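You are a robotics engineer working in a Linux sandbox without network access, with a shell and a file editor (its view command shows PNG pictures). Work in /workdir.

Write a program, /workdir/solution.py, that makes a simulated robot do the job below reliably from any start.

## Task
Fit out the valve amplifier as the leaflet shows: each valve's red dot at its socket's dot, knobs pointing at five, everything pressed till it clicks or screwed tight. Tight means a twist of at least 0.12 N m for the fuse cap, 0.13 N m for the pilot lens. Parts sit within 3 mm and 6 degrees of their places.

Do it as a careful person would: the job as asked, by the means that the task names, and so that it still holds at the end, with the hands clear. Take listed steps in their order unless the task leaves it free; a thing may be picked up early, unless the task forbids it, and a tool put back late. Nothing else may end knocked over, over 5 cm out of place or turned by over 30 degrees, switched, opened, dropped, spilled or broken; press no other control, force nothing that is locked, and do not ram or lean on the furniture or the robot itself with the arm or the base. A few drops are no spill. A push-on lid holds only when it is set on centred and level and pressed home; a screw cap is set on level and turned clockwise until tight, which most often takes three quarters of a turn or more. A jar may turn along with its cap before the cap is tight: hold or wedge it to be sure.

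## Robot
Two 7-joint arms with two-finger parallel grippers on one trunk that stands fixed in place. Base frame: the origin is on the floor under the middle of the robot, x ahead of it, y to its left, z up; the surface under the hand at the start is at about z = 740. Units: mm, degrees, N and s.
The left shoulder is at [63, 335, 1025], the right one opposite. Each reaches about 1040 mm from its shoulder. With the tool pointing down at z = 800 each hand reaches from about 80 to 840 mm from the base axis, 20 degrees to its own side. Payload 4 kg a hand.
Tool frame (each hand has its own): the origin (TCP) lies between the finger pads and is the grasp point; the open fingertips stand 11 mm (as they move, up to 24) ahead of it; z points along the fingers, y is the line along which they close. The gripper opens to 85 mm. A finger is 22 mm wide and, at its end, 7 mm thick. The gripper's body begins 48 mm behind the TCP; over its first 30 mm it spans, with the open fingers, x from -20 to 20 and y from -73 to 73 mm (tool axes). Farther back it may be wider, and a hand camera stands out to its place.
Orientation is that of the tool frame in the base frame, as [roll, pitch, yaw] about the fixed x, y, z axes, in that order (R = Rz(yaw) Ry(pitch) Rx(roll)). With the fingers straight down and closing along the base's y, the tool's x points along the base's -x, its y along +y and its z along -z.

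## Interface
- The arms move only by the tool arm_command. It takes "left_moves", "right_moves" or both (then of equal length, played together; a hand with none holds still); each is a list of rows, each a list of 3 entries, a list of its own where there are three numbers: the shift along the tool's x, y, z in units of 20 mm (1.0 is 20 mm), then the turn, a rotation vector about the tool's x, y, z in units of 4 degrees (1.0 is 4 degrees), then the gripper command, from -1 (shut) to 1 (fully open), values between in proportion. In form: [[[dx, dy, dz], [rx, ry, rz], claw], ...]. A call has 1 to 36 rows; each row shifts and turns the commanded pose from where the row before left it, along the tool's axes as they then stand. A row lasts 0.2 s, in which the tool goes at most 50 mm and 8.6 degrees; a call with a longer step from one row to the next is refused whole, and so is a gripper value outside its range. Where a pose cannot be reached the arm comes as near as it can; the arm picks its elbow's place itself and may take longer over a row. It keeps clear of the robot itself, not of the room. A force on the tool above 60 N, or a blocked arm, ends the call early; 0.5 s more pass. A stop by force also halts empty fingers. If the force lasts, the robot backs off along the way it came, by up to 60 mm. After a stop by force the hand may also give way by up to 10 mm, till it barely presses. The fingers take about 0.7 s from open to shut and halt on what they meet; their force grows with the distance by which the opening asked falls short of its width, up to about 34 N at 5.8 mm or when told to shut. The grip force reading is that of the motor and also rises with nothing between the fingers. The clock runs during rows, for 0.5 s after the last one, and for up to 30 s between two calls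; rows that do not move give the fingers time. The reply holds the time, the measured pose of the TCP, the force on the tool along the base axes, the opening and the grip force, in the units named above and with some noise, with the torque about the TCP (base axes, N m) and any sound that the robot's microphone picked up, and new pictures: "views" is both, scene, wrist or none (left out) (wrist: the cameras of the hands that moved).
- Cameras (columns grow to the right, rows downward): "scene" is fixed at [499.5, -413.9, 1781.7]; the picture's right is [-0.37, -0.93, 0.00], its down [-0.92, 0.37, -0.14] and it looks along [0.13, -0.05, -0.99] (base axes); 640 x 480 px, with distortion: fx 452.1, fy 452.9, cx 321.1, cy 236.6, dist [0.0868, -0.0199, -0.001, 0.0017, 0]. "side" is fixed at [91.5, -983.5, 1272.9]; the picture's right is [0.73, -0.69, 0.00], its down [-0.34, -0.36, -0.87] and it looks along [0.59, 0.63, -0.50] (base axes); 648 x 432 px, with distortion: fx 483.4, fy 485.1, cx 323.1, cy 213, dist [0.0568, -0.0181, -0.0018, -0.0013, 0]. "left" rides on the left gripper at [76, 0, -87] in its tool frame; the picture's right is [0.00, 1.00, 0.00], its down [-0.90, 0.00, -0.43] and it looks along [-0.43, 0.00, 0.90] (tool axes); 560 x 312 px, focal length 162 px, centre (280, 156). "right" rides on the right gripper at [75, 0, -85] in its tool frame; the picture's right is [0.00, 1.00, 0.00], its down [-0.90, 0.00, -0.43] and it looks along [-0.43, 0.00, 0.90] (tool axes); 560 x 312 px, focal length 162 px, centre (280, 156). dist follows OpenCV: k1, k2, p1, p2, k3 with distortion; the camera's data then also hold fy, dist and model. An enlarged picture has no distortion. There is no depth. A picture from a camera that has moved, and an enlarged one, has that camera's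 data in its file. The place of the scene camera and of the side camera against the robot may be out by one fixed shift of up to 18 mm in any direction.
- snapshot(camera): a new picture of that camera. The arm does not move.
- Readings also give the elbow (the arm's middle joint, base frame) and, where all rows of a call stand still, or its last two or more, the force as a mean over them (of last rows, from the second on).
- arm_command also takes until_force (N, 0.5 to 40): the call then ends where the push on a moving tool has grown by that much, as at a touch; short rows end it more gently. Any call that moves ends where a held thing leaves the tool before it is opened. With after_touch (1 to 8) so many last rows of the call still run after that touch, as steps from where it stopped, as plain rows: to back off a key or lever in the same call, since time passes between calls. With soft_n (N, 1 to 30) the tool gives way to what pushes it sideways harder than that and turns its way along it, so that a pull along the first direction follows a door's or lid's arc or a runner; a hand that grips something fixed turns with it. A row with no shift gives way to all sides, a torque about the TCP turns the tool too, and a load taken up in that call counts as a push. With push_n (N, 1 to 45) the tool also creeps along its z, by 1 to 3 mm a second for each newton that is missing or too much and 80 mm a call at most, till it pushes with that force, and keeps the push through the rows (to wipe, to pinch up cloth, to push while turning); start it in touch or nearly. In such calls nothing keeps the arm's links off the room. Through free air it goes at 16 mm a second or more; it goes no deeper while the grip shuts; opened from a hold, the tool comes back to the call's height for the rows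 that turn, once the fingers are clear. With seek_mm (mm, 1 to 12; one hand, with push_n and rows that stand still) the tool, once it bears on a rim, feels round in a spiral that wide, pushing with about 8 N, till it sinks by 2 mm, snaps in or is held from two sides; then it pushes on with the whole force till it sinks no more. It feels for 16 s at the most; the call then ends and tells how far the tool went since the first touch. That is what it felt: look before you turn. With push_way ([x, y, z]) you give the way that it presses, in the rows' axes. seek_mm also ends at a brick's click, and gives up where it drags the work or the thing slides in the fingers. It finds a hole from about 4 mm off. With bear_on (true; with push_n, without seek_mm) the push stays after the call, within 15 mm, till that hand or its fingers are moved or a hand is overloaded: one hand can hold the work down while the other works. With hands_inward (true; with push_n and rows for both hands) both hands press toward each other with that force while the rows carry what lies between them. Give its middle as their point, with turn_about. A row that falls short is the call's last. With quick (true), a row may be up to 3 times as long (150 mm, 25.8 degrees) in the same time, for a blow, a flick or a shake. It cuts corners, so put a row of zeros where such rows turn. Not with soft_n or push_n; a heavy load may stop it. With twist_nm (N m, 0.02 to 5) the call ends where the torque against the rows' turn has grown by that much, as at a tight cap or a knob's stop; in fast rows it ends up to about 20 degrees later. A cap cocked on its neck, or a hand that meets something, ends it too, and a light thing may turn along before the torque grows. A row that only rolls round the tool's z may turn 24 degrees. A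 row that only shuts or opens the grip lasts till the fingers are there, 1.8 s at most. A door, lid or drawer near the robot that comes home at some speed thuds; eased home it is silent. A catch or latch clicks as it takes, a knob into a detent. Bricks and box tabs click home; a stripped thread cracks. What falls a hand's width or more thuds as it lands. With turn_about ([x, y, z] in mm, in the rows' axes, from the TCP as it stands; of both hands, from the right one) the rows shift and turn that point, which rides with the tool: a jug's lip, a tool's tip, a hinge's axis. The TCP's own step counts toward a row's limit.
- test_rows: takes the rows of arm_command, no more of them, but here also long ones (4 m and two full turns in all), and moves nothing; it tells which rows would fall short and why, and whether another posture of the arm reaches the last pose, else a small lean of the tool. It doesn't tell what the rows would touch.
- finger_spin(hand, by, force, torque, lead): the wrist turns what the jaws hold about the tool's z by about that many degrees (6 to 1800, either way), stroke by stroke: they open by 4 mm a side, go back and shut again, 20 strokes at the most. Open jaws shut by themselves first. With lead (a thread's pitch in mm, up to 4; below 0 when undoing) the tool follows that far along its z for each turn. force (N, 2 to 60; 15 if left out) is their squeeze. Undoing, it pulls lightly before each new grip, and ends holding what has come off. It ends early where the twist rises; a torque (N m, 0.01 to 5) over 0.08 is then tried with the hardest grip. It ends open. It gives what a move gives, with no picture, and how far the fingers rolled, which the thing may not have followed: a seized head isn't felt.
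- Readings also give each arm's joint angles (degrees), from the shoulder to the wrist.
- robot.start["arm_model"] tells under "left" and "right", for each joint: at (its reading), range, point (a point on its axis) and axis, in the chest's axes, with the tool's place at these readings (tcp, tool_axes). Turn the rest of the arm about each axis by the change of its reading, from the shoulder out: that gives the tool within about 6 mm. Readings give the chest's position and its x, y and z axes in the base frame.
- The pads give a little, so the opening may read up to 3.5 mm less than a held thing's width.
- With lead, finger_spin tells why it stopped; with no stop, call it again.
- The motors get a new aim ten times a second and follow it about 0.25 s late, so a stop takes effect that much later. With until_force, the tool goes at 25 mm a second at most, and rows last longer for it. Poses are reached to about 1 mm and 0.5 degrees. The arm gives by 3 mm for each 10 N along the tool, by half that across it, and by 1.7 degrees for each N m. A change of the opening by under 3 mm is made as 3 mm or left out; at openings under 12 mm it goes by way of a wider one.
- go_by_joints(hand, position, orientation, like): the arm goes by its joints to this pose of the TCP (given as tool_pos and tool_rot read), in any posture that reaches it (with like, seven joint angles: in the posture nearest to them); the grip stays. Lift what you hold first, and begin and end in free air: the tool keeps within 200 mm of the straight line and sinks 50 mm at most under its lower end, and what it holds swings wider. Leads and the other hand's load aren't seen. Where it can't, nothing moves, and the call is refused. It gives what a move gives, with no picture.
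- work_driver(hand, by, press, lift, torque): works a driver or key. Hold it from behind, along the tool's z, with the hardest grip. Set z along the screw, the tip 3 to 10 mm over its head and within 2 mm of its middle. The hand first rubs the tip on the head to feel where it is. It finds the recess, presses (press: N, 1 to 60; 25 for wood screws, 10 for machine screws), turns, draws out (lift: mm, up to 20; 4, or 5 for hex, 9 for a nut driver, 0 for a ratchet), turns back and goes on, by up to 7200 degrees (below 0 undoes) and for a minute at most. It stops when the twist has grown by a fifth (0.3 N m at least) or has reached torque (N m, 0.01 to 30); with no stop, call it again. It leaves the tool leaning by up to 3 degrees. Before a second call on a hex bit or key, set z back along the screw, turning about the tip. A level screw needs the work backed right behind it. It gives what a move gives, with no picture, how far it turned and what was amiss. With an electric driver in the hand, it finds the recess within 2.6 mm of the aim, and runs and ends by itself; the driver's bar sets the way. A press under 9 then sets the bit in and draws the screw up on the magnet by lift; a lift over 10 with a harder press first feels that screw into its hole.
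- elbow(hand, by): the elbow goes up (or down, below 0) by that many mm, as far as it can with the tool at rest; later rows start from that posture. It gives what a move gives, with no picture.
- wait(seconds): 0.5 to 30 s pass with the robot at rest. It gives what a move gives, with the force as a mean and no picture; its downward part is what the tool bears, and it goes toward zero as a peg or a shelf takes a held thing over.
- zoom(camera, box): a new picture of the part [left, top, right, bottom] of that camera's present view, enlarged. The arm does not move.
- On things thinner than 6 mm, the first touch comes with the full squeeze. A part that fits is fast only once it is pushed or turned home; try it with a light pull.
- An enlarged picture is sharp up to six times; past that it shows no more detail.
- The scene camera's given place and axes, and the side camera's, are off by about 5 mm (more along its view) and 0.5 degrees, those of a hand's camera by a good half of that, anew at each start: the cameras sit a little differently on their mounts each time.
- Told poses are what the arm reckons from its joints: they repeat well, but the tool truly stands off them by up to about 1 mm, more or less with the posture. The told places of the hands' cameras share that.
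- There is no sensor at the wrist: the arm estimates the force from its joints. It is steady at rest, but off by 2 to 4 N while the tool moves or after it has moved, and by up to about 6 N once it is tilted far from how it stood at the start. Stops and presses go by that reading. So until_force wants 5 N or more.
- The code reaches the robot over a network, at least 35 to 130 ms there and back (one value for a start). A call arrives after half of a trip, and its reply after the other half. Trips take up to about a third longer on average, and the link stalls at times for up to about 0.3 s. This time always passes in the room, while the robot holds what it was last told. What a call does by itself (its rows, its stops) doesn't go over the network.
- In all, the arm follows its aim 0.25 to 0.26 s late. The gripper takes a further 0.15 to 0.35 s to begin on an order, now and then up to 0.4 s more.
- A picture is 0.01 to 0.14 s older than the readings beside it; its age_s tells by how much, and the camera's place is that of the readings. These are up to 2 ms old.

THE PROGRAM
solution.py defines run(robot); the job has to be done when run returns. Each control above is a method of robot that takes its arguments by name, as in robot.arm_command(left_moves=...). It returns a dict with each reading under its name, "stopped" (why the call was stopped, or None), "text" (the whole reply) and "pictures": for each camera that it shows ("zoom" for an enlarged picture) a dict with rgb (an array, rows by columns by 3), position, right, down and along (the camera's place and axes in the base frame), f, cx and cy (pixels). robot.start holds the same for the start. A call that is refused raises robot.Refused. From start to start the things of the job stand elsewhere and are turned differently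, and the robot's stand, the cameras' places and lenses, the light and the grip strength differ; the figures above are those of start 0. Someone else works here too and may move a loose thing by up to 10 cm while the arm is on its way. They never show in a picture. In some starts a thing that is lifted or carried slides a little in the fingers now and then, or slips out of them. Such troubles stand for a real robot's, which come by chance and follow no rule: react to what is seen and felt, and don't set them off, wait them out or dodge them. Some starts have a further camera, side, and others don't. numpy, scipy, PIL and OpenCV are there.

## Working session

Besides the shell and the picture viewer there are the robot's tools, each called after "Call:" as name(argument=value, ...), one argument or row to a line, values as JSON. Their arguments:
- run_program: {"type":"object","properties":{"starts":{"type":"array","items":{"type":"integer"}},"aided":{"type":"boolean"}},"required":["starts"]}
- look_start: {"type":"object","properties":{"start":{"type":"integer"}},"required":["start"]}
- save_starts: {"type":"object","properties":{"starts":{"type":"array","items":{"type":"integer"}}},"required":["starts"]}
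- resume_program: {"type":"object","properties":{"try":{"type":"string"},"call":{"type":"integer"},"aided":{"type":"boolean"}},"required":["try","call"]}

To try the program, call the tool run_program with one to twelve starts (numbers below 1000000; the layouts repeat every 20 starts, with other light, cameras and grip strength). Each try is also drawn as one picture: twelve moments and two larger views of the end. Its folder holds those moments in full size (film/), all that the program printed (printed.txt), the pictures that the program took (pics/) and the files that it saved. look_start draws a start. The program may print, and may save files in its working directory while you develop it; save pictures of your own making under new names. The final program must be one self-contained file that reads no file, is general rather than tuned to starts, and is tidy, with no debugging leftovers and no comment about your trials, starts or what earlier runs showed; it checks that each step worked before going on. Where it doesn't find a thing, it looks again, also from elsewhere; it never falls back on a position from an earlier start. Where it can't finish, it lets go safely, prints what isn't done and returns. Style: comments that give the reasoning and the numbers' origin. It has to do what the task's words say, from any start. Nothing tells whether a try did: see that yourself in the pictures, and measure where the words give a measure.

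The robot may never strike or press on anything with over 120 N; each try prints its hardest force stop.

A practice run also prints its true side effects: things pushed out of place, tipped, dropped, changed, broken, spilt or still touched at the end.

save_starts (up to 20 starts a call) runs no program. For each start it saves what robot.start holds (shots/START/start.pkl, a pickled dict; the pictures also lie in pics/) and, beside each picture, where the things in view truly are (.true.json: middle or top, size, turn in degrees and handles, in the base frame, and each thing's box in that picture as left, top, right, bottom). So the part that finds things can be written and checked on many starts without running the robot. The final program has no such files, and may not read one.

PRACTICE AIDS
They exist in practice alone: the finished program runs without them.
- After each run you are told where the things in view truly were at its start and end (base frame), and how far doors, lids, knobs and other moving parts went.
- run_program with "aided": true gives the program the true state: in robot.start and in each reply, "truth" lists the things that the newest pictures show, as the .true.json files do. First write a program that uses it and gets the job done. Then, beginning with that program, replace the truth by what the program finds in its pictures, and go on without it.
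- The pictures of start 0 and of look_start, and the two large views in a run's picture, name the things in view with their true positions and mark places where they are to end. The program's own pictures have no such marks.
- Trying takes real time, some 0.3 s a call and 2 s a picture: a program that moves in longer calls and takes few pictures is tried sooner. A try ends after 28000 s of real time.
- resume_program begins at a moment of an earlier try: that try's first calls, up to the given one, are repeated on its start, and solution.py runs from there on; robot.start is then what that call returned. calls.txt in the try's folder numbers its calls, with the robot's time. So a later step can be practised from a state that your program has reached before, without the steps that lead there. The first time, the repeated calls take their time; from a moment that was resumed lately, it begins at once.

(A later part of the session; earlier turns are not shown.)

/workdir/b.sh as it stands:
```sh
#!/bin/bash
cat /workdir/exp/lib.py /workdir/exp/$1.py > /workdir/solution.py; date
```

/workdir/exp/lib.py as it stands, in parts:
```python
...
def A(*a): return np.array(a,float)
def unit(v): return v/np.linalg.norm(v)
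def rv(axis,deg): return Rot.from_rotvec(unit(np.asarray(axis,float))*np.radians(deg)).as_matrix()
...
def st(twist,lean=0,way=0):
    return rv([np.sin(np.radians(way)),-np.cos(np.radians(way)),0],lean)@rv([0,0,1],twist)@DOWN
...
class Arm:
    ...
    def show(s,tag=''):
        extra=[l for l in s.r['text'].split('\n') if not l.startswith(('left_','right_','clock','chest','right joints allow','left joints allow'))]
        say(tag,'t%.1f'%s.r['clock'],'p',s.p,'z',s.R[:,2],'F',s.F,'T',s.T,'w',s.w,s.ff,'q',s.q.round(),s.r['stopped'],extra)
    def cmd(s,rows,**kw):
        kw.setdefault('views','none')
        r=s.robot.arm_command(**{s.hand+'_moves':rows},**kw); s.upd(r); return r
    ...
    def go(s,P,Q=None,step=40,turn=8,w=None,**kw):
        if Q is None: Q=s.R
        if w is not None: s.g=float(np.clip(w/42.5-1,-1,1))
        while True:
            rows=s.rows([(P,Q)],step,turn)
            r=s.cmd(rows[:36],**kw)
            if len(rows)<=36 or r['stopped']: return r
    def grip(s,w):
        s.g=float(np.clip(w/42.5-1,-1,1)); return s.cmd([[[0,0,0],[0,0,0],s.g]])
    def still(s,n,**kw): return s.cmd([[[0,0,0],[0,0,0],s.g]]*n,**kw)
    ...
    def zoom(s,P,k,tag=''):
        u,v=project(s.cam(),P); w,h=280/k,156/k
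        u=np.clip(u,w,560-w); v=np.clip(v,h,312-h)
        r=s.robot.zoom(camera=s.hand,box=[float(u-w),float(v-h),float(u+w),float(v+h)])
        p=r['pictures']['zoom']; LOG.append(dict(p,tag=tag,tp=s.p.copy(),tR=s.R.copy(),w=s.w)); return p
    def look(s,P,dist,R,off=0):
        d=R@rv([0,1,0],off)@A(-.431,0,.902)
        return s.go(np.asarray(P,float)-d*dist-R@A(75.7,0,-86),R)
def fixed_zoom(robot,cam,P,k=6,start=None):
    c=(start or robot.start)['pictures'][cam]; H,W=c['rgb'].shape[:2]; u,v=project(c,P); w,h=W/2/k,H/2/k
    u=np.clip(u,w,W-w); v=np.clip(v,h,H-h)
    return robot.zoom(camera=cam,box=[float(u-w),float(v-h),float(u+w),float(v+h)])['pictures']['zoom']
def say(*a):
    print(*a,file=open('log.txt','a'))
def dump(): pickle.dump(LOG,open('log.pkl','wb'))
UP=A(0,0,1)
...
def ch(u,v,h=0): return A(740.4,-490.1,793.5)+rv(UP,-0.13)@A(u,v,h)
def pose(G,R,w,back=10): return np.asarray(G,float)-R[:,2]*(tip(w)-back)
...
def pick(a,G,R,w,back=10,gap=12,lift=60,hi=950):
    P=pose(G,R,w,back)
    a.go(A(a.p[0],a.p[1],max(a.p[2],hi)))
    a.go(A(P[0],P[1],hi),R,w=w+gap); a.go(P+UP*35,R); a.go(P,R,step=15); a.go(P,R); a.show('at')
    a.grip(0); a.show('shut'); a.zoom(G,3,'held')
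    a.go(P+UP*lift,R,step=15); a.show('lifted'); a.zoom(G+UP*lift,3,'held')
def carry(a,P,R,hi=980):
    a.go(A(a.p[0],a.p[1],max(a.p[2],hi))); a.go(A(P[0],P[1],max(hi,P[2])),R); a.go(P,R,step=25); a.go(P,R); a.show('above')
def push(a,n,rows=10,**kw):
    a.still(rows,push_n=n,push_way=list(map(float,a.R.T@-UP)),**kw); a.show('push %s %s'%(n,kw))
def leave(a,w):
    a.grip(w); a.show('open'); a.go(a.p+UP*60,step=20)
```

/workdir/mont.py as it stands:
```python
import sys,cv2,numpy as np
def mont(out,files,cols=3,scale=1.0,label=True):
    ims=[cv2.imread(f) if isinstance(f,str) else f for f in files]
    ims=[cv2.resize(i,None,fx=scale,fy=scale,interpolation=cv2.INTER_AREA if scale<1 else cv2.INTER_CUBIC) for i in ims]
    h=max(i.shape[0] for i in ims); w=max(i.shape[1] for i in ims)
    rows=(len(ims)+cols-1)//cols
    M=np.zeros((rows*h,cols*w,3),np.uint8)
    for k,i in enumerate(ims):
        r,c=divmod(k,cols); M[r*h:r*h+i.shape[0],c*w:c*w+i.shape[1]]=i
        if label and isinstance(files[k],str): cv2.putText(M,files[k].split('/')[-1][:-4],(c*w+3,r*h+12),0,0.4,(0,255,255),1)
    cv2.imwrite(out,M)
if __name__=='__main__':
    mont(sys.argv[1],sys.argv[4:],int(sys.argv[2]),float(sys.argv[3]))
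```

View /workdir/v/a.png

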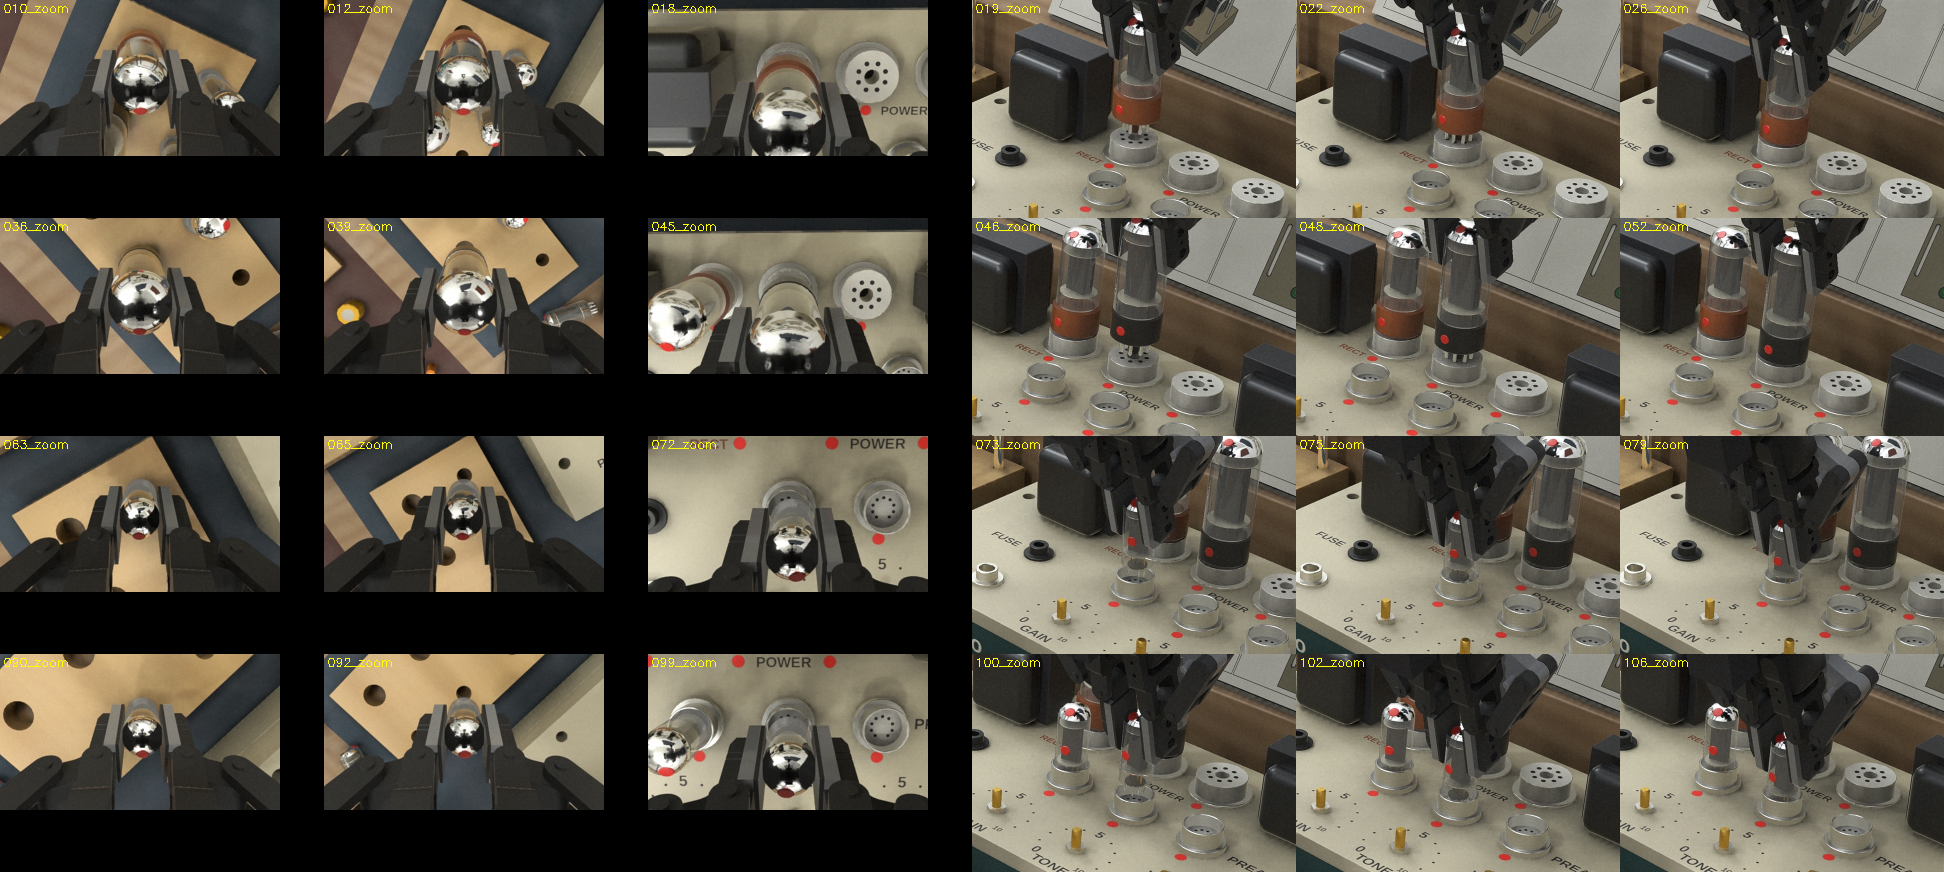

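```bash
cd /workdir
python3 - <<'E'
s=open('/workdir/exp/lib.py').read()
s=s.replace("s.q.round(),s.r['stopped'],extra)","(s.r['stopped'] or '')[:70],[e[:200] for e in extra if e!=s.r['stopped']])").replace(",'q',(s.r",",(s.r")
s+='''
def truth(a,name,near,cam='side'):
    r=a.robot.snapshot(camera=cam); T=[t for t in r.get('truth',[]) if name in t['name']]
    if not T: return None
    t=min(T,key=lambda t:np.linalg.norm(A(*t['centre'])-near)); return t['centre'],t['yaw'],t['tilt']
'''
open('/workdir/exp/lib.py','w').write(s)
E
cat > exp/e4.py <<'E'
def run(robot):
    a=Arm(robot); a.go(A(550,-400,1030),st(20))
    for name,top,w,dn,offs in [('preamp',(657,-248,810),21,18,[5,9,14,20,26,33,41]),('power',(657,-192,848),31,24,[3,6,9,12,16,20,24])]:
        G=A(*top)-UP*dn
        a.go(a.p+UP*60)
        for off in offs:
            c,yaw,_=truth(a,name,G); y0=-45 if name=='preamp' else -130
            way=y0+90+off+(0 if name=='preamp' else 45); R=st(way,10,way); P=pose(G,R,w)
            a.go(P+UP*70,R,w=w+10); a.go(P,R,step=15); a.go(P,R); a.grip(0); ws=[a.w]; ys=[truth(a,name,G)[1]]
            a.go(P+UP*8,R); ws.append(a.w); ys.append(truth(a,name,G)[1])
            a.zoom(G-UP*10,3,'held')
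            for k in range(3):
                a.still(15); ws.append(a.w); ys.append(truth(a,name,G)[1])
            say(name,'tool',way,'rel before',yaw-way,'then',[y-way for y in ys],ws)
            a.go(P+UP*.5,R,step=3); a.grip(w+10); a.go(P+UP*70,R)
    w=21;dn=18;top=(717,-248,810);S=ch(-6,20,14.3)
    R1=st(15,10,15); R0=rv(UP,-30)@R1
    R1=st(45,10,45); R0=rv(UP,-30)@R1
    pick(a,A(*top)-UP*dn,R0,w,gap=10); G=S+UP*(56-dn)
    carry(a,pose(G+UP*4,R1,w),R1); say(truth(a,'preamp',G)); a.zoom(S+UP*20,3,'above')
    a.go(a.p-UP*25,R1,step=2,until_force=6); a.show('touch')
    for n in (8,12,16,20,24): push(a,n,8); say(truth(a,'preamp',G))
    for d in (3,3,3,3,-6,-6,-6):
        G=a.p+a.R[:,2]*13.5; R=rv(UP,d)@a.R; a.go(G-R[:,2]*13.5,R,turn=1); a.show('twist'); say(truth(a,'preamp',G))
    for k in range(8):
        a.go(a.p+UP*2); a.show('pull'); say(truth(a,'preamp',G))
    dump()
E
./b.sh e4
```

```text
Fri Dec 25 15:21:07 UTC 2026
```

Call:
run_program(
  starts=[0],
  aided=true,
)

```text
start 0: the program ran to its end; ended at 357 s after 311 calls; force stops 0; side effects: va preamp0 is still touched; picture: runs/007_start0/film.png
truly, at the start (base frame, mm): glass fuse middle [659.0, -757.0, 760.0], turned -74.0 degrees; pilot bulb middle [451.0, -705.0, 752.0], turned -8.0 degrees; guard rail middle [805.0, -179.0, 814.0], turned 0.0 degrees; guard rail middle [853.0, -179.0, 814.0], turned 0.0 degrees; rectifier valve middle [717.0, -192.0, 791.0], turned -65.0 degrees; power valve middle [657.0, -192.0, 798.0], turned -130.0 degrees; power valve middle [488.0, -140.0, 756.0], turned 52.0 degrees; preamp valve middle [717.0, -248.0, 782.0], turned -120.0 degrees; shield can middle [535.0, -373.0, 754.0], turned -19.0 degrees; preamp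 valve middle [657.0, -248.0, 782.0], turned -45.0 degrees; shield can middle [504.0, -288.0, 754.0], turned 133.0 degrees; preamp valve middle [522.0, -233.0, 750.0], turned 163.0 degrees; shield can middle [559.0, -447.0, 754.0], turned 109.0 degrees; pointer knob middle [519.0, -527.0, 750.0], turned 77.0 degrees; pointer knob middle [586.0, -546.0, 750.0], turned 45.0 degrees; pointer knob middle [466.0, -533.0, 750.0], turned -35.0 degrees
truly, at the end (base frame, mm): glass fuse middle [659.0, -757.0, 760.0], turned -74.0 degrees; pilot bulb middle [451.0, -705.0, 752.0], turned -8.0 degrees; guard rail middle [805.0, -179.0, 814.0], turned 0.0 degrees; guard rail middle [853.0, -179.0, 814.0], turned 0.0 degrees; rectifier valve middle [717.0, -192.0, 791.0], turned -65.0 degrees; power valve middle [659.0, -191.0, 798.0], turned -131.0 degrees; power valve middle [488.0, -140.0, 756.0], turned 52.0 degrees; preamp valve middle [735.0, -470.0, 823.0], turned -96.0 degrees; shield can middle [535.0, -373.0, 754.0], turned -19.0 degrees; preamp valve middle [656.0, -248.0, 782.0], turned -46.0 degrees; shield can middle [504.0, -288.0, 754.0], turned 133.0 degrees; preamp valve middle [522.0, -233.0, 750.0], turned 163.0 degrees; shield can middle [559.0, -447.0, 754.0], turned 109.0 degrees; pointer knob middle [519.0, -527.0, 750.0], turned 77.0 degrees; pointer knob middle [586.0, -546.0, 750.0], turned 45.0 degrees; pointer knob middle [466.0, -533.0, 750.0], turned -35.0 degrees
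```

```bash
cd /workdir; R=$(ls -d runs/* | tail -1); cat $R/log.txt | cut -c1-250; python3 mont.py v/a.png 3 1 $(ls $R/pics/*zoom*.png | sed -n '1p;3p;8p;12p;16p;17p')
```

```text
preamp tool 50 rel before -95.0 then [-96.0, -96.0, -96.0, -96.0, -96.0] [20.7, 20.7, 20.7, 20.7, 20.7]
preamp tool 54 rel before -100.0 then [-100.0, -100.0, -100.0, -100.0, -100.0] [20.7, 20.7, 20.7, 20.7, 20.7]
preamp tool 59 rel before -105.0 then [-105.0, -104.0, -104.0, -104.0, -104.0] [20.3, 20.3, 20.3, 20.3, 20.3]
preamp tool 65 rel before -110.0 then [-110.0, -110.0, -110.0, -110.0, -110.0] [20.3, 20.3, 20.3, 20.3, 20.3]
preamp tool 71 rel before -117.0 then [-116.0, -116.0, -116.0, -116.0, -116.0] [20.3, 20.3, 20.3, 20.3, 20.3]
preamp tool 78 rel before -124.0 then [-124.0, -124.0, -124.0, -124.0, -124.0] [20.3, 20.3, 20.3, 20.3, 20.3]
preamp tool 86 rel before -132.0 then [-131.0, -131.0, -131.0, -131.0, -131.0] [20.7, 20.7, 20.7, 20.7, 20.7]
power tool 8 rel before -138.0 then [-139.0, -138.0, -138.0, -138.0, -138.0] [31.9, 31.9, 31.9, 31.9, 31.9]
power tool 11 rel before -142.0 then [-142.0, -143.0, -143.0, -143.0, -143.0] [31.5, 31.5, 31.5, 31.5, 31.5]
power tool 14 rel before -146.0 then [-146.0, -146.0, -146.0, -146.0, -146.0] [31.2, 31.2, 31.2, 31.2, 31.2]
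power tool 17 rel before -150.0 then [-150.0, -150.0, -150.0, -150.0, -150.0] [31.2, 31.2, 31.2, 31.2, 31.2]
power tool 21 rel before -153.0 then [-153.0, -152.0, -152.0, -152.0, -152.0] [31.2, 31.2, 31.2, 31.2, 31.2]
power tool 25 rel before -156.0 then [-156.0, -156.0, -156.0, -156.0, -156.0] [31.2, 31.2, 31.2, 31.2, 31.2]
power tool 29 rel before -160.0 then [-160.0, -160.0, -160.0, -160.0, -160.0] [31.2, 31.2, 31.2, 31.2, 31.2]
at t312.0 p [ 714.6 -248.4  806.8] z [ 0.17  0.04 -0.98] F [0.1 1.7 1.4] T [-0.45 -0.1  -0.03] w 30.8 0.2  []
shut t313.3 p [ 714.5 -248.4  806.8] z [ 0.17  0.04 -0.98] F [0.2 1.7 1.4] T [-0.45 -0.09 -0.04] w 20.7 33.7  []
lifted t315.6 p [ 714.5 -248.9  865.1] z [ 0.17  0.05 -0.98] F [-0.6  1.1 -0.2] T [-0.49 -0.19 -0.18] w 20.7 33.7  []
above t322.0 p [ 733.3 -471.7  863.6] z [ 0.12  0.12 -0.99] F [-0.6  1.4 -0.8] T [-0.55 -0.16  0.11] w 20.7 33.6  []
([735.0, -470.0, 839.0], -90.0, 1)
touch t324.6 p [ 732.6 -471.5  853.8] z [ 0.12  0.12 -0.98] F [0.3 1.9 2.4] T [-0.48 -0.11 -0.13] w 20.7 33.6 stopped in row 8 (right hand): the force on the tool changed by as muc []
push 8 {} t326.8 p [ 732.6 -471.5  853.5] z [ 0.12  0.12 -0.98] F [-1.9  2.1  7.7] T [-0.45 -0.02 -0.13] w 20.7 34.0  []
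([734.0, -470.0, 828.0], -90.0, 0)
push 12 {} t329.2 p [ 732.8 -471.5  852.4] z [ 0.12  0.12 -0.98] F [-3.8  2.4 12.6] T [-0.42  0.06 -0.13] w 20.7 33.7  []
([734.0, -470.0, 828.0], -90.0, 0)
push 16 {} t331.6 p [ 732.7 -471.4  850.7] z [ 0.12  0.12 -0.98] F [-5.2  1.9 16. ] T [-0.32  0.19 -0.15] w 20.7 33.5  []
([734.0, -470.0, 826.0], -90.0, 0)
push 20 {} t334.0 p [ 732.9 -471.3  847.5] z [ 0.13  0.12 -0.98] F [-6.5  3.6 19.6] T [-0.56  0.15 -0.25] w 20.7 33.3  ['heard: snap']
([734.0, -470.0, 823.0], -90.0, 0)
push 24 {} t336.4 p [ 732.9 -471.3  847.5] z [ 0.13  0.13 -0.98] F [-8.   3.9 23.3] T [-0.55  0.22 -0.24] w 20.7 34.2  []
([734.0, -470.0, 823.0], -90.0, 0)
twist t338.0 p [ 733.  -471.5  847.4] z [ 0.12  0.13 -0.98] F [-9.5  3.4 24.3] T [-0.29  0.11 -0.3 ] w 20.7 33.8  []
([734.0, -470.0, 823.0], -88.0, 0)
twist t339.6 p [ 733.1 -471.4  847.4] z [ 0.12  0.14 -0.98] F [-8.2  4.2 24.4] T [-0.4   0.38 -0.18] w 20.7 34.1  []
([734.0, -470.0, 823.0], -85.0, 0)
twist t341.1 p [ 733.3 -471.5  847.5] z [ 0.1   0.14 -0.98] F [-7.6  4.5 21.7] T [-0.51  0.09 -0.14] w 20.7 34.3  []
([735.0, -470.0, 823.0], -82.0, 1)
twist t342.7 p [ 733.3 -471.5  847.5] z [ 0.1   0.15 -0.98] F [-9.4  3.  23.1] T [-0.26  0.02 -0.21] w 20.7 33.9  []
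([735.0, -470.0, 823.0], -79.0, 1)
twist t344.9 p [ 733.1 -471.5  847.5] z [ 0.11  0.14 -0.98] F [-7.2  4.  23.1] T [-0.42  0.29  0.17] w 20.7 34.2  []
([735.0, -470.0, 823.0], -84.0, 1)
twist t347.1 p [ 733.  -471.3  847.5] z [ 0.13  0.13 -0.98] F [-8.3  4.  22.8] T [-0.45  0.21 -0.01] w 20.7 33.9  []
([735.0, -470.0, 823.0], -90.0, 1)
twist t349.2 p [ 732.9 -471.3  847.5] z [ 0.14  0.11 -0.98] F [-8.7  3.2 21.8] T [-0.31  0.04  0.08] w 20.7 33.3  []
([735.0, -470.0, 823.0], -96.0, 1)
pull t350.2 p [ 733.  -471.3  847.5] z [ 0.14  0.11 -0.98] F [-8.5  3.1 20.3] T [-0.31  0.01  0.02] w 20.7 33.7  []
([735.0, -470.0, 823.0], -96.0, 1)
pull t351.2 p [ 733.  -471.3  847.5] z [ 0.14  0.11 -0.98] F [-7.5  2.9 17.9] T [-0.32 -0.02  0.03] w 20.7 33.3  []
([735.0, -470.0, 823.0], -96.0, 1)
pull t352.2 p [ 733.  -471.3  847.5] z [ 0.14  0.11 -0.98] F [-5.9  2.6 14.1] T [-0.33 -0.08  0.01] w 20.7 33.8  []
([735.0, -470.0, 823.0], -96.0, 1)
pull t353.2 p [ 733.  -471.3  847.5] z [ 0.14  0.11 -0.98] F [-5.   2.5 11.6] T [-0.34 -0.12 -0.01] w 20.7 33.4  []
([735.0, -470.0, 823.0], -96.0, 1)
pull t354.2 p [ 733.  -471.3  847.5] z [ 0.14  0.11 -0.98] F [-4.   2.3  9.3] T [-0.35 -0.15 -0.01] w 20.7 33.7  []
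([735.0, -470.0, 823.0], -96.0, 1)
pull t355.1 p [ 733.1 -471.2  847.6] z [ 0.14  0.11 -0.98] F [-3.   2.2  6.8] T [-0.37 -0.18 -0.01] w 20.7 33.8  []
([735.0, -470.0, 823.0], -96.0, 1)
pull t356.1 p [ 733.1 -471.2  847.6] z [ 0.13  0.11 -0.98] F [-2.1  2.   4.4] T [-0.37 -0.22 -0.03] w 20.7 33.2  []
([735.0, -470.0, 823.0], -96.0, 1)
pull t357.1 p [ 733.1 -471.2  847.6] z [ 0.13  0.11 -0.98] F [-1.1  1.8  2. ] T [-0.38 -0.26 -0.04] w 20.7 33.9  []
([735.0, -470.0, 823.0], -96.0, 1)
```

View /workdir/v/a.png

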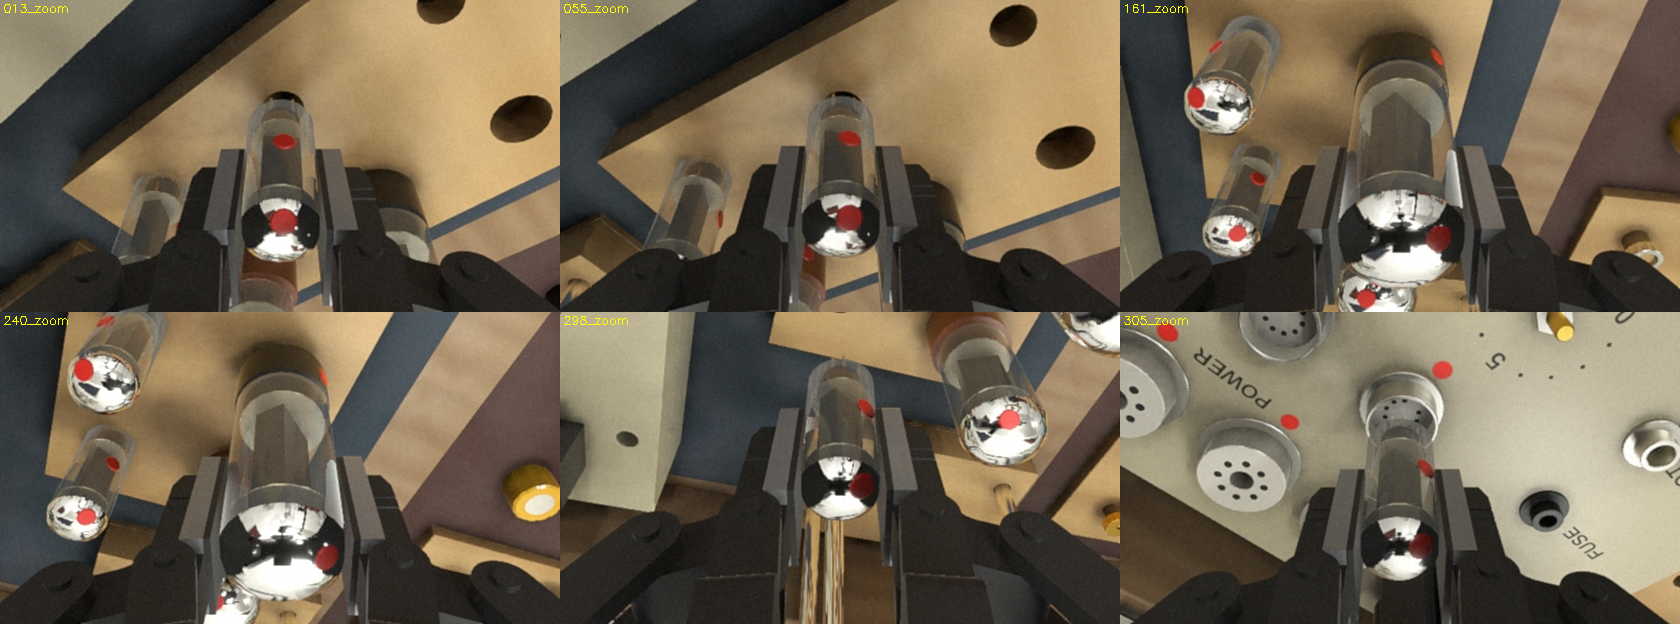

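```bash
cd /workdir
cat > exp/e5.py <<'E'
def err(a,P,R): return '%s %s'%(a.p-P,np.degrees(Rot.from_matrix(a.R@R.T).as_rotvec()))
def run(robot):
    a=Arm(robot); a.go(A(550,-400,1030),st(20))
    for P,R in [(A(730,-470,900),st(20,12,20)),(A(790,-540,930),st(20,18,10)),(A(500,-600,850),st(180)),(A(680,-390,880),st(100))]:
        a.go(P+UP*60,R); say('far',err(a,P+UP*60,R))
        a.still(1); say(' still',err(a,P+UP*60,R))
        a.go(P,R,step=15); say(' down',err(a,P,R)); a.still(1); say(' still',err(a,P,R)); a.still(4); say(' still',err(a,P,R))
        for k in range(3): a.go(P,R); say(' again',err(a,P,R))
        a.go(P-UP*5,R,step=2); say(' -5',err(a,P-UP*5,R))
        a.go(P-UP*10,R,step=2); say(' -10',err(a,P-UP*10,R))
    def ins(name,top,L,w,dn,back,R0,R1,S,ns,depth):
        say('---',name)
        pick(a,A(*top)-UP*dn,R0,w,back=back,gap=10)
        G=S+UP*(L-dn); carry(a,pose(G+UP*3,R1,w,back),R1); a.zoom(S+UP*10,3,'above'); say(truth(a,name,G))
        a.go(a.p-UP*depth,R1,step=2,until_force=6); a.show('touch'); say(truth(a,name,G))
        for n in ns: push(a,n,6); say(truth(a,name,G))
        fixed_zoom(robot,'side',S+UP*30); leave(a,w+10);say(truth(a,name,G)); fixed_zoom(robot,'side',S+UP*30)
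    ins('bulb',(451,-705,765),25,10,6,5,st(100),st(100),ch(-62,100,8.5),(8,12,16,22),20)
    ins('fuse',(659,-757,776),32,6,6,5,st(150,15,-30),st(180,15,0),ch(-12,100,8),(8,12,16,22),35)
    ins('knob',(519,-527,761),21,12,5,3,st(77+90),st(0+180*0),ch(-65,30,15),(8,12,16,22,30),25)
    dump()
E
./b.sh e5
```

```text
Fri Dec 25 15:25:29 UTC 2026
```

Call:
run_program(
  starts=[0],
  aided=true,
)

```text
start 0: the program ran to its end; ended at 157 s after 133 calls; force stops 0; side effects: none; picture: runs/008_start0/film.png
truly, at the start (base frame, mm): glass fuse middle [659.0, -757.0, 760.0], turned -74.0 degrees; pilot bulb middle [451.0, -705.0, 752.0], turned -8.0 degrees; guard rail middle [805.0, -179.0, 814.0], turned 0.0 degrees; guard rail middle [853.0, -179.0, 814.0], turned 0.0 degrees; rectifier valve middle [717.0, -192.0, 791.0], turned -65.0 degrees; power valve middle [657.0, -192.0, 798.0], turned -130.0 degrees; power valve middle [488.0, -140.0, 756.0], turned 52.0 degrees; preamp valve middle [717.0, -248.0, 782.0], turned -120.0 degrees; shield can middle [535.0, -373.0, 754.0], turned -19.0 degrees; preamp valve middle [657.0, -248.0, 782.0], turned -45.0 degrees; shield can middle [504.0, -288.0, 754.0], turned 133.0 degrees; preamp valve middle [522.0, -233.0, 750.0], turned 163.0 degrees; shield can middle [559.0, -447.0, 754.0], turned 109.0 degrees; pointer knob middle [519.0, -527.0, 750.0], turned 77.0 degrees; pointer knob middle [586.0, -546.0, 750.0], turned 45.0 degrees; pointer knob middle [466.0, -533.0, 750.0], turned -35.0 degrees
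truly, at the end (base frame, mm): glass fuse middle [728.0, -390.0, 798.0], turned -45.0 degrees; pilot bulb middle [679.0, -390.0, 806.0], turned -7.0 degrees; guard rail middle [805.0, -179.0, 814.0], turned 0.0 degrees; guard rail middle [853.0, -179.0, 814.0], turned 0.0 degrees; rectifier valve middle [717.0, -192.0, 791.0], turned -65.0 degrees; power valve middle [657.0, -192.0, 798.0], turned -130.0 degrees; power valve middle [488.0, -140.0, 756.0], turned 52.0 degrees; preamp valve middle [717.0, -248.0, 782.0], turned -120.0 degrees; shield can middle [535.0, -373.0, 754.0], turned -19.0 degrees; preamp valve middle [657.0, -248.0, 782.0], turned -45.0 degrees; shield can middle [504.0, -288.0, 754.0], turned 133.0 degrees; preamp valve middle [522.0, -233.0, 750.0], turned 163.0 degrees; shield can middle [559.0, -447.0, 754.0], turned 109.0 degrees; pointer knob middle [489.0, -604.0, 750.0], turned 75.0 degrees; pointer knob middle [586.0, -546.0, 750.0], turned 45.0 degrees; pointer knob middle [466.0, -533.0, 750.0], turned -35.0 degrees
```

```bash
cd /workdir; R=$(ls -d runs/* | tail -1); cat $R/log.txt | cut -c1-200; python3 mont.py v/a.png 5 .6 $(ls $R/pics/*zoom*.png)
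```

```text
far [1.  1.2 0.1] [-0.07  0.19  0.3 ]
 still [0.2 0.6 0. ] [-0.09 -0.03  0.28]
 down [-0.5 -0.1  0.3] [-0.03  0.09 -0.2 ]
 still [-0.5 -0.2  0.3] [-0.03  0.09 -0.2 ]
 still [-0.5 -0.2  0.4] [-0.03  0.09 -0.2 ]
 again [ 0.4 -0.6 -1. ] [-0.07  0.19  0.3 ]
 again [0.1 0.4 0.8] [-0.13  0.06 -0.22]
 again [ 0.1  0.8 -0.7] [ 0.44 -0.05  0.28]
 -5 [-0.8 -0.6  0.3] [-0.24 -0.19 -0.16]
 -10 [-0.3  0.1  0. ] [-0.13  0.06 -0.22]
far [ 0.3 -0.4 -0.5] [0.13 0.28 0.07]
 still [ 0.4 -0.8  0.2] [0.07 0.15 0.14]
 down [0.3 0.8 0.1] [ 0.   -0.19  0.17]
 still [0.2 0.3 0.6] [-0.09 -0.23  0.14]
 still [0.2 0.3 0.4] [-0.09 -0.23  0.14]
 again [ 0.2  0.3 -0.5] [-0.09 -0.23  0.14]
 again [-0.3 -0.7 -0.2] [ 0.13  0.28 -0.43]
 again [0.2 0.5 0.4] [0.13 0.28 0.07]
 -5 [ 0.5  0.3 -0.4] [ 0.   -0.19  0.17]
 -10 [-1.  -0.5  0.9] [ 0.   -0.19  0.07]
far [-0.7  0.4 -0.4] [ 0.  -0.2  0.1]
 still [-0.2  0.3 -0.1] [-0.  -0.2 -0.1]
 down [ 0.1  0.7 -0.4] [ 0.2  0.2 -0.1]
 still [0.  0.4 0.1] [ 0.1  0.1 -0.1]
 still [0.  0.4 0. ] [ 0.1  0.1 -0.1]
 again [-0.5 -0.5 -0.2] [-0.3  0.3  0.4]
 again [-0.2  0.   0.2] [ 0.3  0.1 -0.3]
 again [ 0.8  0.4 -0.1] [-0.3 -0.   0.1]
 -5 [-0.2  0.1  0.5] [-0.1 -0.1  0.1]
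 -10 [ 0.  -0.2 -0.4] [ 0.3 -0.3  0.1]
far [ 0.6 -1.  -0.1] [-0.03  0.2  -0.3 ]
 still [ 0.6 -0.9 -0.3] [-0.03  0.2  -0.3 ]
 down [ 0.1 -0.1  0.1] [-0.03  0.2   0.1 ]
 still [-0.1 -0.1  0.3] [-0.04  0.2   0.2 ]
 still [-0.1 -0.1  0.3] [-0.04  0.2   0.2 ]
 again [ 0.3 -0.4 -0.9] [-0.04  0.2   0.2 ]
 again [0.  0.9 0.1] [-0.26 -0.25 -0.3 ]
 again [-0.1 -0.4  0. ] [ 0.33 -0.15 -0.1 ]
 -5 [ 0.2  0.  -0.1] [-0.2  -0.03 -0.1 ]
 -10 [-0.5  0.3  0. ] [-0.2  -0.03 -0.1 ]
--- bulb
at t60.3 p [ 451.1 -704.8  778.6] z [ 0.  0. -1.] F [-0.2  2.1  0. ] T [-0.82 -0.12  0.07] w 20.3 0.1  []
shut t61.6 p [ 451.2 -704.8  778.6] z [ 0.  0. -1.] F [-0.2  2.1  0. ] T [-0.82 -0.11  0.07] w 10.4 34.1  []
lifted t63.3 p [ 450.5 -704.4  839.2] z [-0.  0. -1.] F [ 0.4  1.2 -1. ] T [-0.45 -0.04 -0.01] w 10.4 34.0  []
above t70.2 p [ 678.1 -390.4  842.7] z [-0. -0. -1.] F [0.8 1.2 0.3] T [-0.43 -0.01  0.15] w 10.4 33.8  []
([678.0, -391.0, 817.0], -8.0, 0)
touch t72.9 p [ 678.4 -389.7  832.4] z [ 0.  0. -1.] F [0.5 1.4 0.9] T [-0.45  0.06  0.1 ] w 10.4 33.1 stopped in row 9 (right hand): the force on the tool changed by as muc []
([679.0, -390.0, 806.0], -8.0, 0)
push 8 {} t74.9 p [ 678.6 -389.6  832.4] z [ 0.  0. -1.] F [-2.2  1.6  7.8] T [-0.48  0.    0.18] w 10.4 34.1  []
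([679.0, -390.0, 806.0], -8.0, 0)
push 12 {} t76.9 p [ 678.6 -389.5  832.4] z [ 0.  0. -1.] F [-3.8  1.8 12. ] T [-0.49  0.05  0.19] w 10.4 34.0  []
([679.0, -390.0, 806.0], -8.0, 0)
push 16 {} t78.9 p [ 678.6 -389.5  832.4] z [ 0.  0. -1.] F [-5.   2.8 16.1] T [-0.47  0.1   0.19] w 10.4 34.2  []
([679.0, -390.0, 806.0], -8.0, 0)
push 22 {} t80.9 p [ 678.8 -389.6  832.3] z [-0.  0. -1.] F [-7.7  2.9 21.8] T [-0.46  0.1   0.21] w 10.4 33.6  []
([679.0, -390.0, 806.0], -8.0, 1)
open t82.8 p [ 679.8 -390.   831.2] z [-0.  0. -1.] F [-0.2  1.1  1. ] T [-0.3   0.    0.01] w 19.9 0.1  []
([679.0, -390.0, 806.0], -7.0, 0)
--- fuse
at t91.9 p [ 654.7 -754.   788.9] z [ 0.22 -0.12 -0.97] F [-0.4  1.3  0.9] T [-0.49 -0.09 -0.15] w 16.0 0.1  []
shut t93.2 p [ 654.7 -754.   789. ] z [ 0.22 -0.12 -0.97] F [-0.4  1.5  0.8] T [-0.51 -0.07 -0.17] w 6.1 32.4  []
lifted t94.8 p [ 654.4 -754.9  849.2] z [ 0.22 -0.13 -0.97] F [-0.2  0.9 -1.3] T [-0.65 -0.14 -0.04] w 6.1 32.5  []
above t101.8 p [ 723.3 -390.3  848.4] z [ 0.26  0.   -0.97] F [ 1.1  0.7 -0.1] T [-0.45  0.05 -0.02] w 6.1 32.2  []
([729.0, -390.0, 818.0], -45.0, 0)
touch t105.5 p [ 722.9 -390.   828.2] z [ 0.26 -0.   -0.97] F [0.  1.5 1.9] T [-0.38 -0.05  0.01] w 6.1 32.9 stopped in row 14 (right hand): the force on the tool changed by as mu []
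([729.0, -390.0, 798.0], -45.0, 0)
push 8 {} t107.5 p [ 723.  -390.   828.2] z [ 0.26 -0.   -0.96] F [-2.6  1.7  8.3] T [-0.37  0.01  0.01] w 6.1 32.3  []
([729.0, -390.0, 798.0], -45.0, 1)
push 12 {} t109.5 p [ 723.1 -389.9  828.1] z [ 0.27 -0.   -0.96] F [-4.4  1.7 12.2] T [-0.37  0.06  0.01] w 6.1 32.6  []
([729.0, -390.0, 798.0], -45.0, 0)
push 16 {} t111.5 p [ 723.2 -389.9  828.1] z [ 0.27 -0.   -0.96] F [-6.1  1.8 16.1] T [-0.36  0.06  0.01] w 6.1 32.8  []
([729.0, -390.0, 798.0], -45.0, 0)
push 22 {} t113.4 p [ 723.2 -390.   827.9] z [ 0.27 -0.   -0.96] F [-8.5  2.7 21. ] T [-0.34  0.07  0.02] w 6.1 32.4  []
([729.0, -390.0, 798.0], -45.0, 1)
open t115.8 p [ 723.1 -390.   828. ] z [ 0.27 -0.   -0.96] F [0.4 1.9 0.9] T [-0.44 -0.01 -0.04] w 16.0 0.1  []
([522.0, -744.0, 750.0], 67.0, 0)
--- knob
at t125.4 p [ 519.1 -527.2  778.2] z [ 0.01  0.   -1.  ] F [-0.3  1.2 -0.9] T [-0.33 -0.17 -0.06] w 22.0 0.1  []
shut t126.8 p [ 518.8 -527.   778.1] z [ 0.01  0.   -1.  ] F [ 0.2  1.6 -1. ] T [-0.39 -0.12 -0.03] w 0.0 27.6  []
lifted t128.6 p [ 519.1 -527.1  838. ] z [ 0.  0. -1.] F [-0.9  0.9 -1.7] T [-0.45 -0.29  0.03] w 0.0 26.9  []
above t139.1 p [ 675.6 -459.3  849.8] z [-0.    0.01 -1.  ] F [0.5 1.5 0.3] T [-0.46 -0.05  0.03] w 0.0 27.4  []
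([586.0, -546.0, 750.0], 45.0, 0)
touch t142.5 p [ 675.6 -459.9  832.7] z [-0.  0. -1.] F [-0.2  1.5  0.9] T [-0.43 -0.01  0.03] w 0.0 27.4 stopped in row 12 (right hand): the force on the tool changed by as mu []
([586.0, -546.0, 750.0], 45.0, 0)
push 8 {} t144.5 p [ 675.7 -459.9  832.7] z [ 0.  0. -1.] F [-2.9  2.2  8.1] T [-0.43  0.06  0.03] w 0.0 23.5  []
([586.0, -546.0, 750.0], 45.0, 0)
push 12 {} t146.5 p [ 675.7 -459.9  832.6] z [ 0.  0. -1.] F [-4.   2.5 11. ] T [-0.42  0.09  0.02] w 0.0 23.4  []
([586.0, -546.0, 750.0], 45.0, 0)
push 16 {} t148.4 p [ 675.7 -460.   832.6] z [ 0.  0. -1.] F [-5.7  2.8 15.3] T [-0.39  0.15  0.03] w 0.0 23.8  []
([586.0, -546.0, 750.0], 45.0, 0)
push 22 {} t150.4 p [ 675.7 -460.   832.6] z [ 0.  0. -1.] F [-8.6  3.6 22.4] T [-0.4   0.21  0.02] w 0.0 24.0  []
([586.0, -546.0, 750.0], 45.0, 0)
push 30 {} t152.4 p [ 675.6 -460.   832.6] z [ 0.01  0.   -1.  ] F [-12.1   4.4  30.9] T [-0.38  0.3   0.01] w 0.0 23.8  []
([586.0, -546.0, 750.0], 45.0, 0)
open t154.4 p [ 676.4 -460.5  831.1] z [ 0.01  0.   -1.  ] F [ 0.7  0.4 -0.5] T [-0.22  0.16  0.09] w 22.0 0.0  []
([586.0, -546.0, 750.0], 45.0, 0)
```

View /workdir/v/a.png

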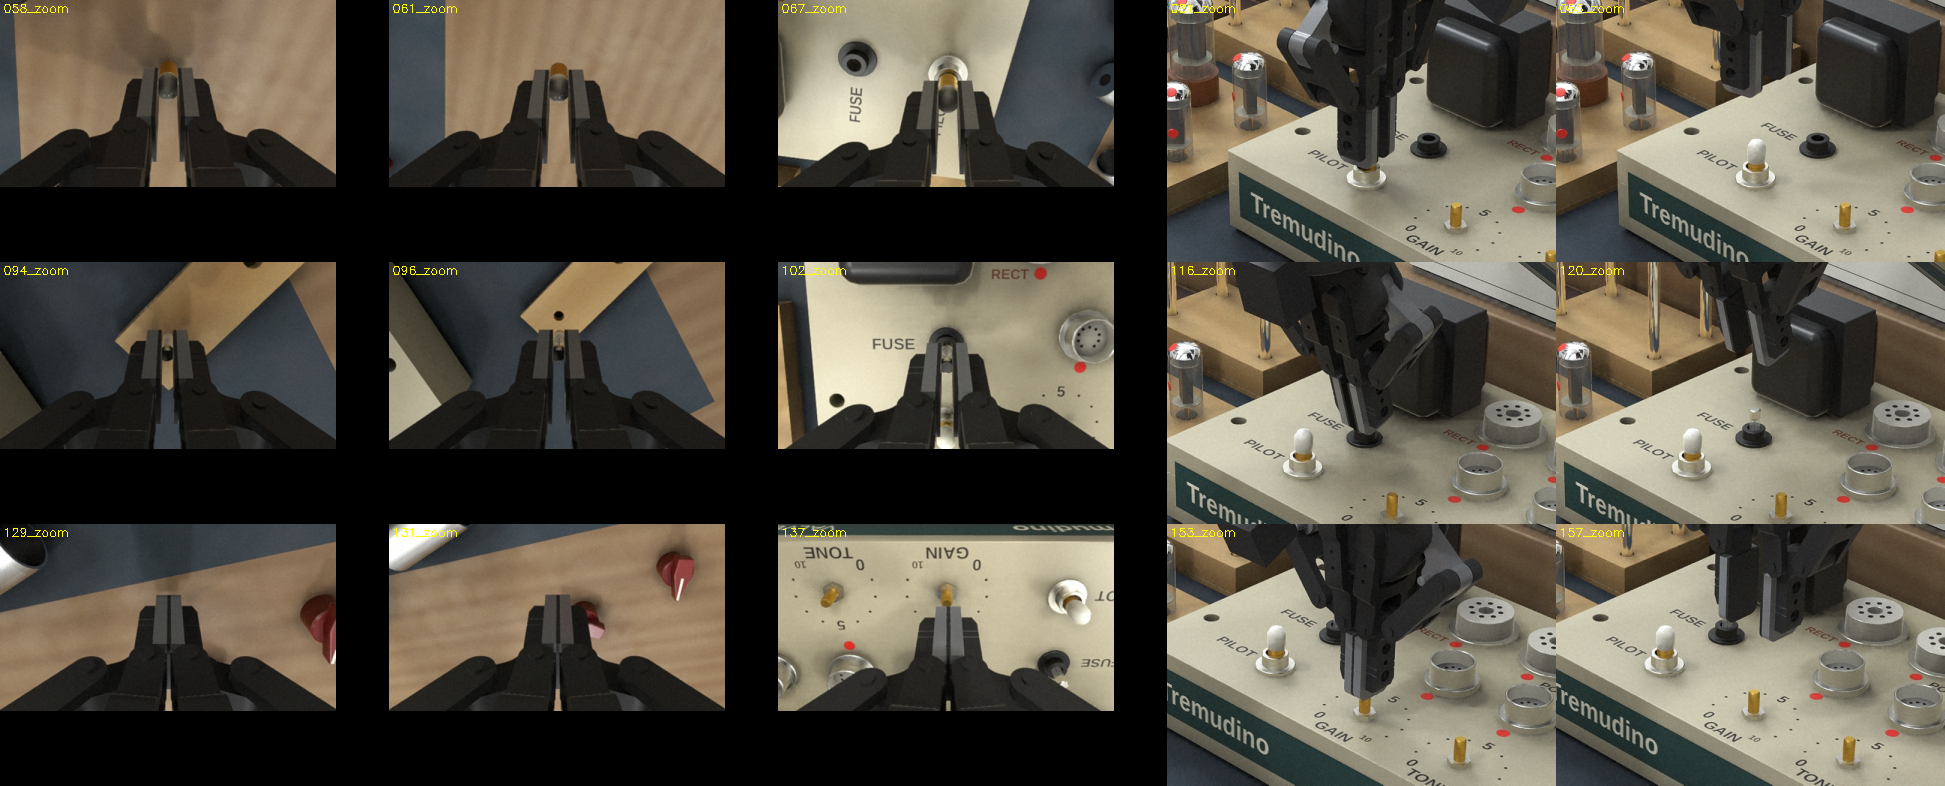

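```bash
cd /workdir
cat > exp/e6.py <<'E'
def err(a,P,R): return '%s %s'%(a.p-P,np.degrees(Rot.from_matrix(a.R@R.T).as_rotvec()))
def rel(a,d,n=1,**kw):
    return a.cmd([[list(map(float,a.R.T@d/n/20)),[0,0,0],a.g]]*n+[[[0,0,0],[0,0,0],a.g]]*kw.pop('rest',0),**kw)
def run(robot):
    a=Arm(robot); a.go(A(550,-400,1030),st(20))
    for P,R in [(A(730,-470,900),st(20,12,20))]:
        a.go(P+UP*60,R); E=[]
        for k in range(10): rel(a,-UP*4,2,rest=2); E.append(a.p-P-UP*(56-4*k))
        say(np.array(E).T); E=[]
        for k in range(10): rel(a,-UP*1,1,rest=2); E.append(a.p-P-UP*(19-k))
        say(np.array(E).T); E=[]
        for k in range(10): rel(a,A(.2,0,0),1,rest=2); E.append(a.p-P-UP*10)
        say(np.array(E).T); E=[]
        for k in range(6): rel(a,A(0,0,0),1,rest=2); E.append(a.p-P-UP*10)
        say(np.array(E).T); E=[]
    def find(name,near):
        c,yaw,_=truth(a,name,near,'right'); return A(*c),yaw
    def ins(name,top,L,w,dn,back,R0,R1,S,ns,depth,**kw):
        say('---',name)
        pick(a,A(*top)-UP*dn,R0,w,back=back,gap=12)
        G=S+UP*(L-dn); carry(a,pose(G+UP*3,R1,w,back),R1); a.zoom(S+UP*10,3,'above'); say(truth(a,name,G))
        a.go(a.p-UP*depth,R1,step=2,until_force=6); a.show('touch'); say(truth(a,name,G))
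        for n in ns:
            if 'way' in kw: a.still(6,push_n=n,push_way=list(map(float,a.R.T@unit(kw['way'])))); a.show('pushw')
            else: push(a,n,6,**kw)
            say(truth(a,name,G))
        fixed_zoom(robot,'side',S+UP*30)
    for i,near in enumerate([(586,-546,750),(519,-527,750)]):
        c,yaw=find('knob',A(*near))
        for h in (200,150,110,80,60):
            a.go(c+UP*h,st(yaw+90)); say(h,a.r['clock'],find('knob',c))
        c,yaw=find('knob',c)
        ins('knob',c+UP*10.5,21,12,5,3,st(yaw+90),st(0),ch(-65,30-65*i,15),(8,12,16,22,30),25,**[dict(soft_n=2),dict(way=A(-.25,.08,-1))][i]); leave(a,24)
    a.go(a.p+UP*80)
    for P,h in [((520,-745),200),((590,-700),200)]:
        a.look(A(*P,750),h,st(180,25)); a.zoom(A(*P,750),4)
    dump()
E
./b.sh e6
```

```text
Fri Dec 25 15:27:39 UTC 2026
```

Call:
run_program(
  starts=[0],
  aided=true,
)

```text
start 0: the program ran to its end; ended at 148 s after 127 calls; force stops 0; side effects: none; picture: runs/009_start0/film.png
truly, at the start (base frame, mm): glass fuse middle [659.0, -757.0, 760.0], turned -74.0 degrees; pilot bulb middle [451.0, -705.0, 752.0], turned -8.0 degrees; guard rail middle [805.0, -179.0, 814.0], turned 0.0 degrees; guard rail middle [853.0, -179.0, 814.0], turned 0.0 degrees; rectifier valve middle [717.0, -192.0, 791.0], turned -65.0 degrees; power valve middle [657.0, -192.0, 798.0], turned -130.0 degrees; power valve middle [488.0, -140.0, 756.0], turned 52.0 degrees; preamp valve middle [717.0, -248.0, 782.0], turned -120.0 degrees; shield can middle [535.0, -373.0, 754.0], turned -19.0 degrees; preamp valve middle [657.0, -248.0, 782.0], turned -45.0 degrees; shield can middle [504.0, -288.0, 754.0], turned 133.0 degrees; preamp valve middle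 [522.0, -233.0, 750.0], turned 163.0 degrees; shield can middle [559.0, -447.0, 754.0], turned 109.0 degrees; pointer knob middle [519.0, -527.0, 750.0], turned 77.0 degrees; pointer knob middle [586.0, -546.0, 750.0], turned 45.0 degrees; pointer knob middle [466.0, -533.0, 750.0], turned -35.0 degrees
truly, at the end (base frame, mm): glass fuse middle [659.0, -757.0, 760.0], turned -74.0 degrees; pilot bulb middle [451.0, -705.0, 752.0], turned -8.0 degrees; guard rail middle [805.0, -179.0, 814.0], turned 0.0 degrees; guard rail middle [853.0, -179.0, 814.0], turned 0.0 degrees; rectifier valve middle [717.0, -192.0, 791.0], turned -65.0 degrees; power valve middle [657.0, -192.0, 798.0], turned -130.0 degrees; power valve middle [488.0, -140.0, 756.0], turned 52.0 degrees; preamp valve middle [717.0, -248.0, 782.0], turned -120.0 degrees; shield can middle [535.0, -373.0, 754.0], turned -19.0 degrees; preamp valve middle [657.0, -248.0, 782.0], turned -45.0 degrees; shield can middle [504.0, -288.0, 754.0], turned 133.0 degrees; preamp valve middle [522.0, -233.0, 750.0], turned 163.0 degrees; shield can middle [559.0, -447.0, 754.0], turned 109.0 degrees; pointer knob middle [677.0, -525.0, 808.0], turned -90.0 degrees; pointer knob middle [677.0, -460.0, 808.0], turned -91.0 degrees; pointer knob middle [466.0, -533.0, 750.0], turned -35.0 degrees
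```

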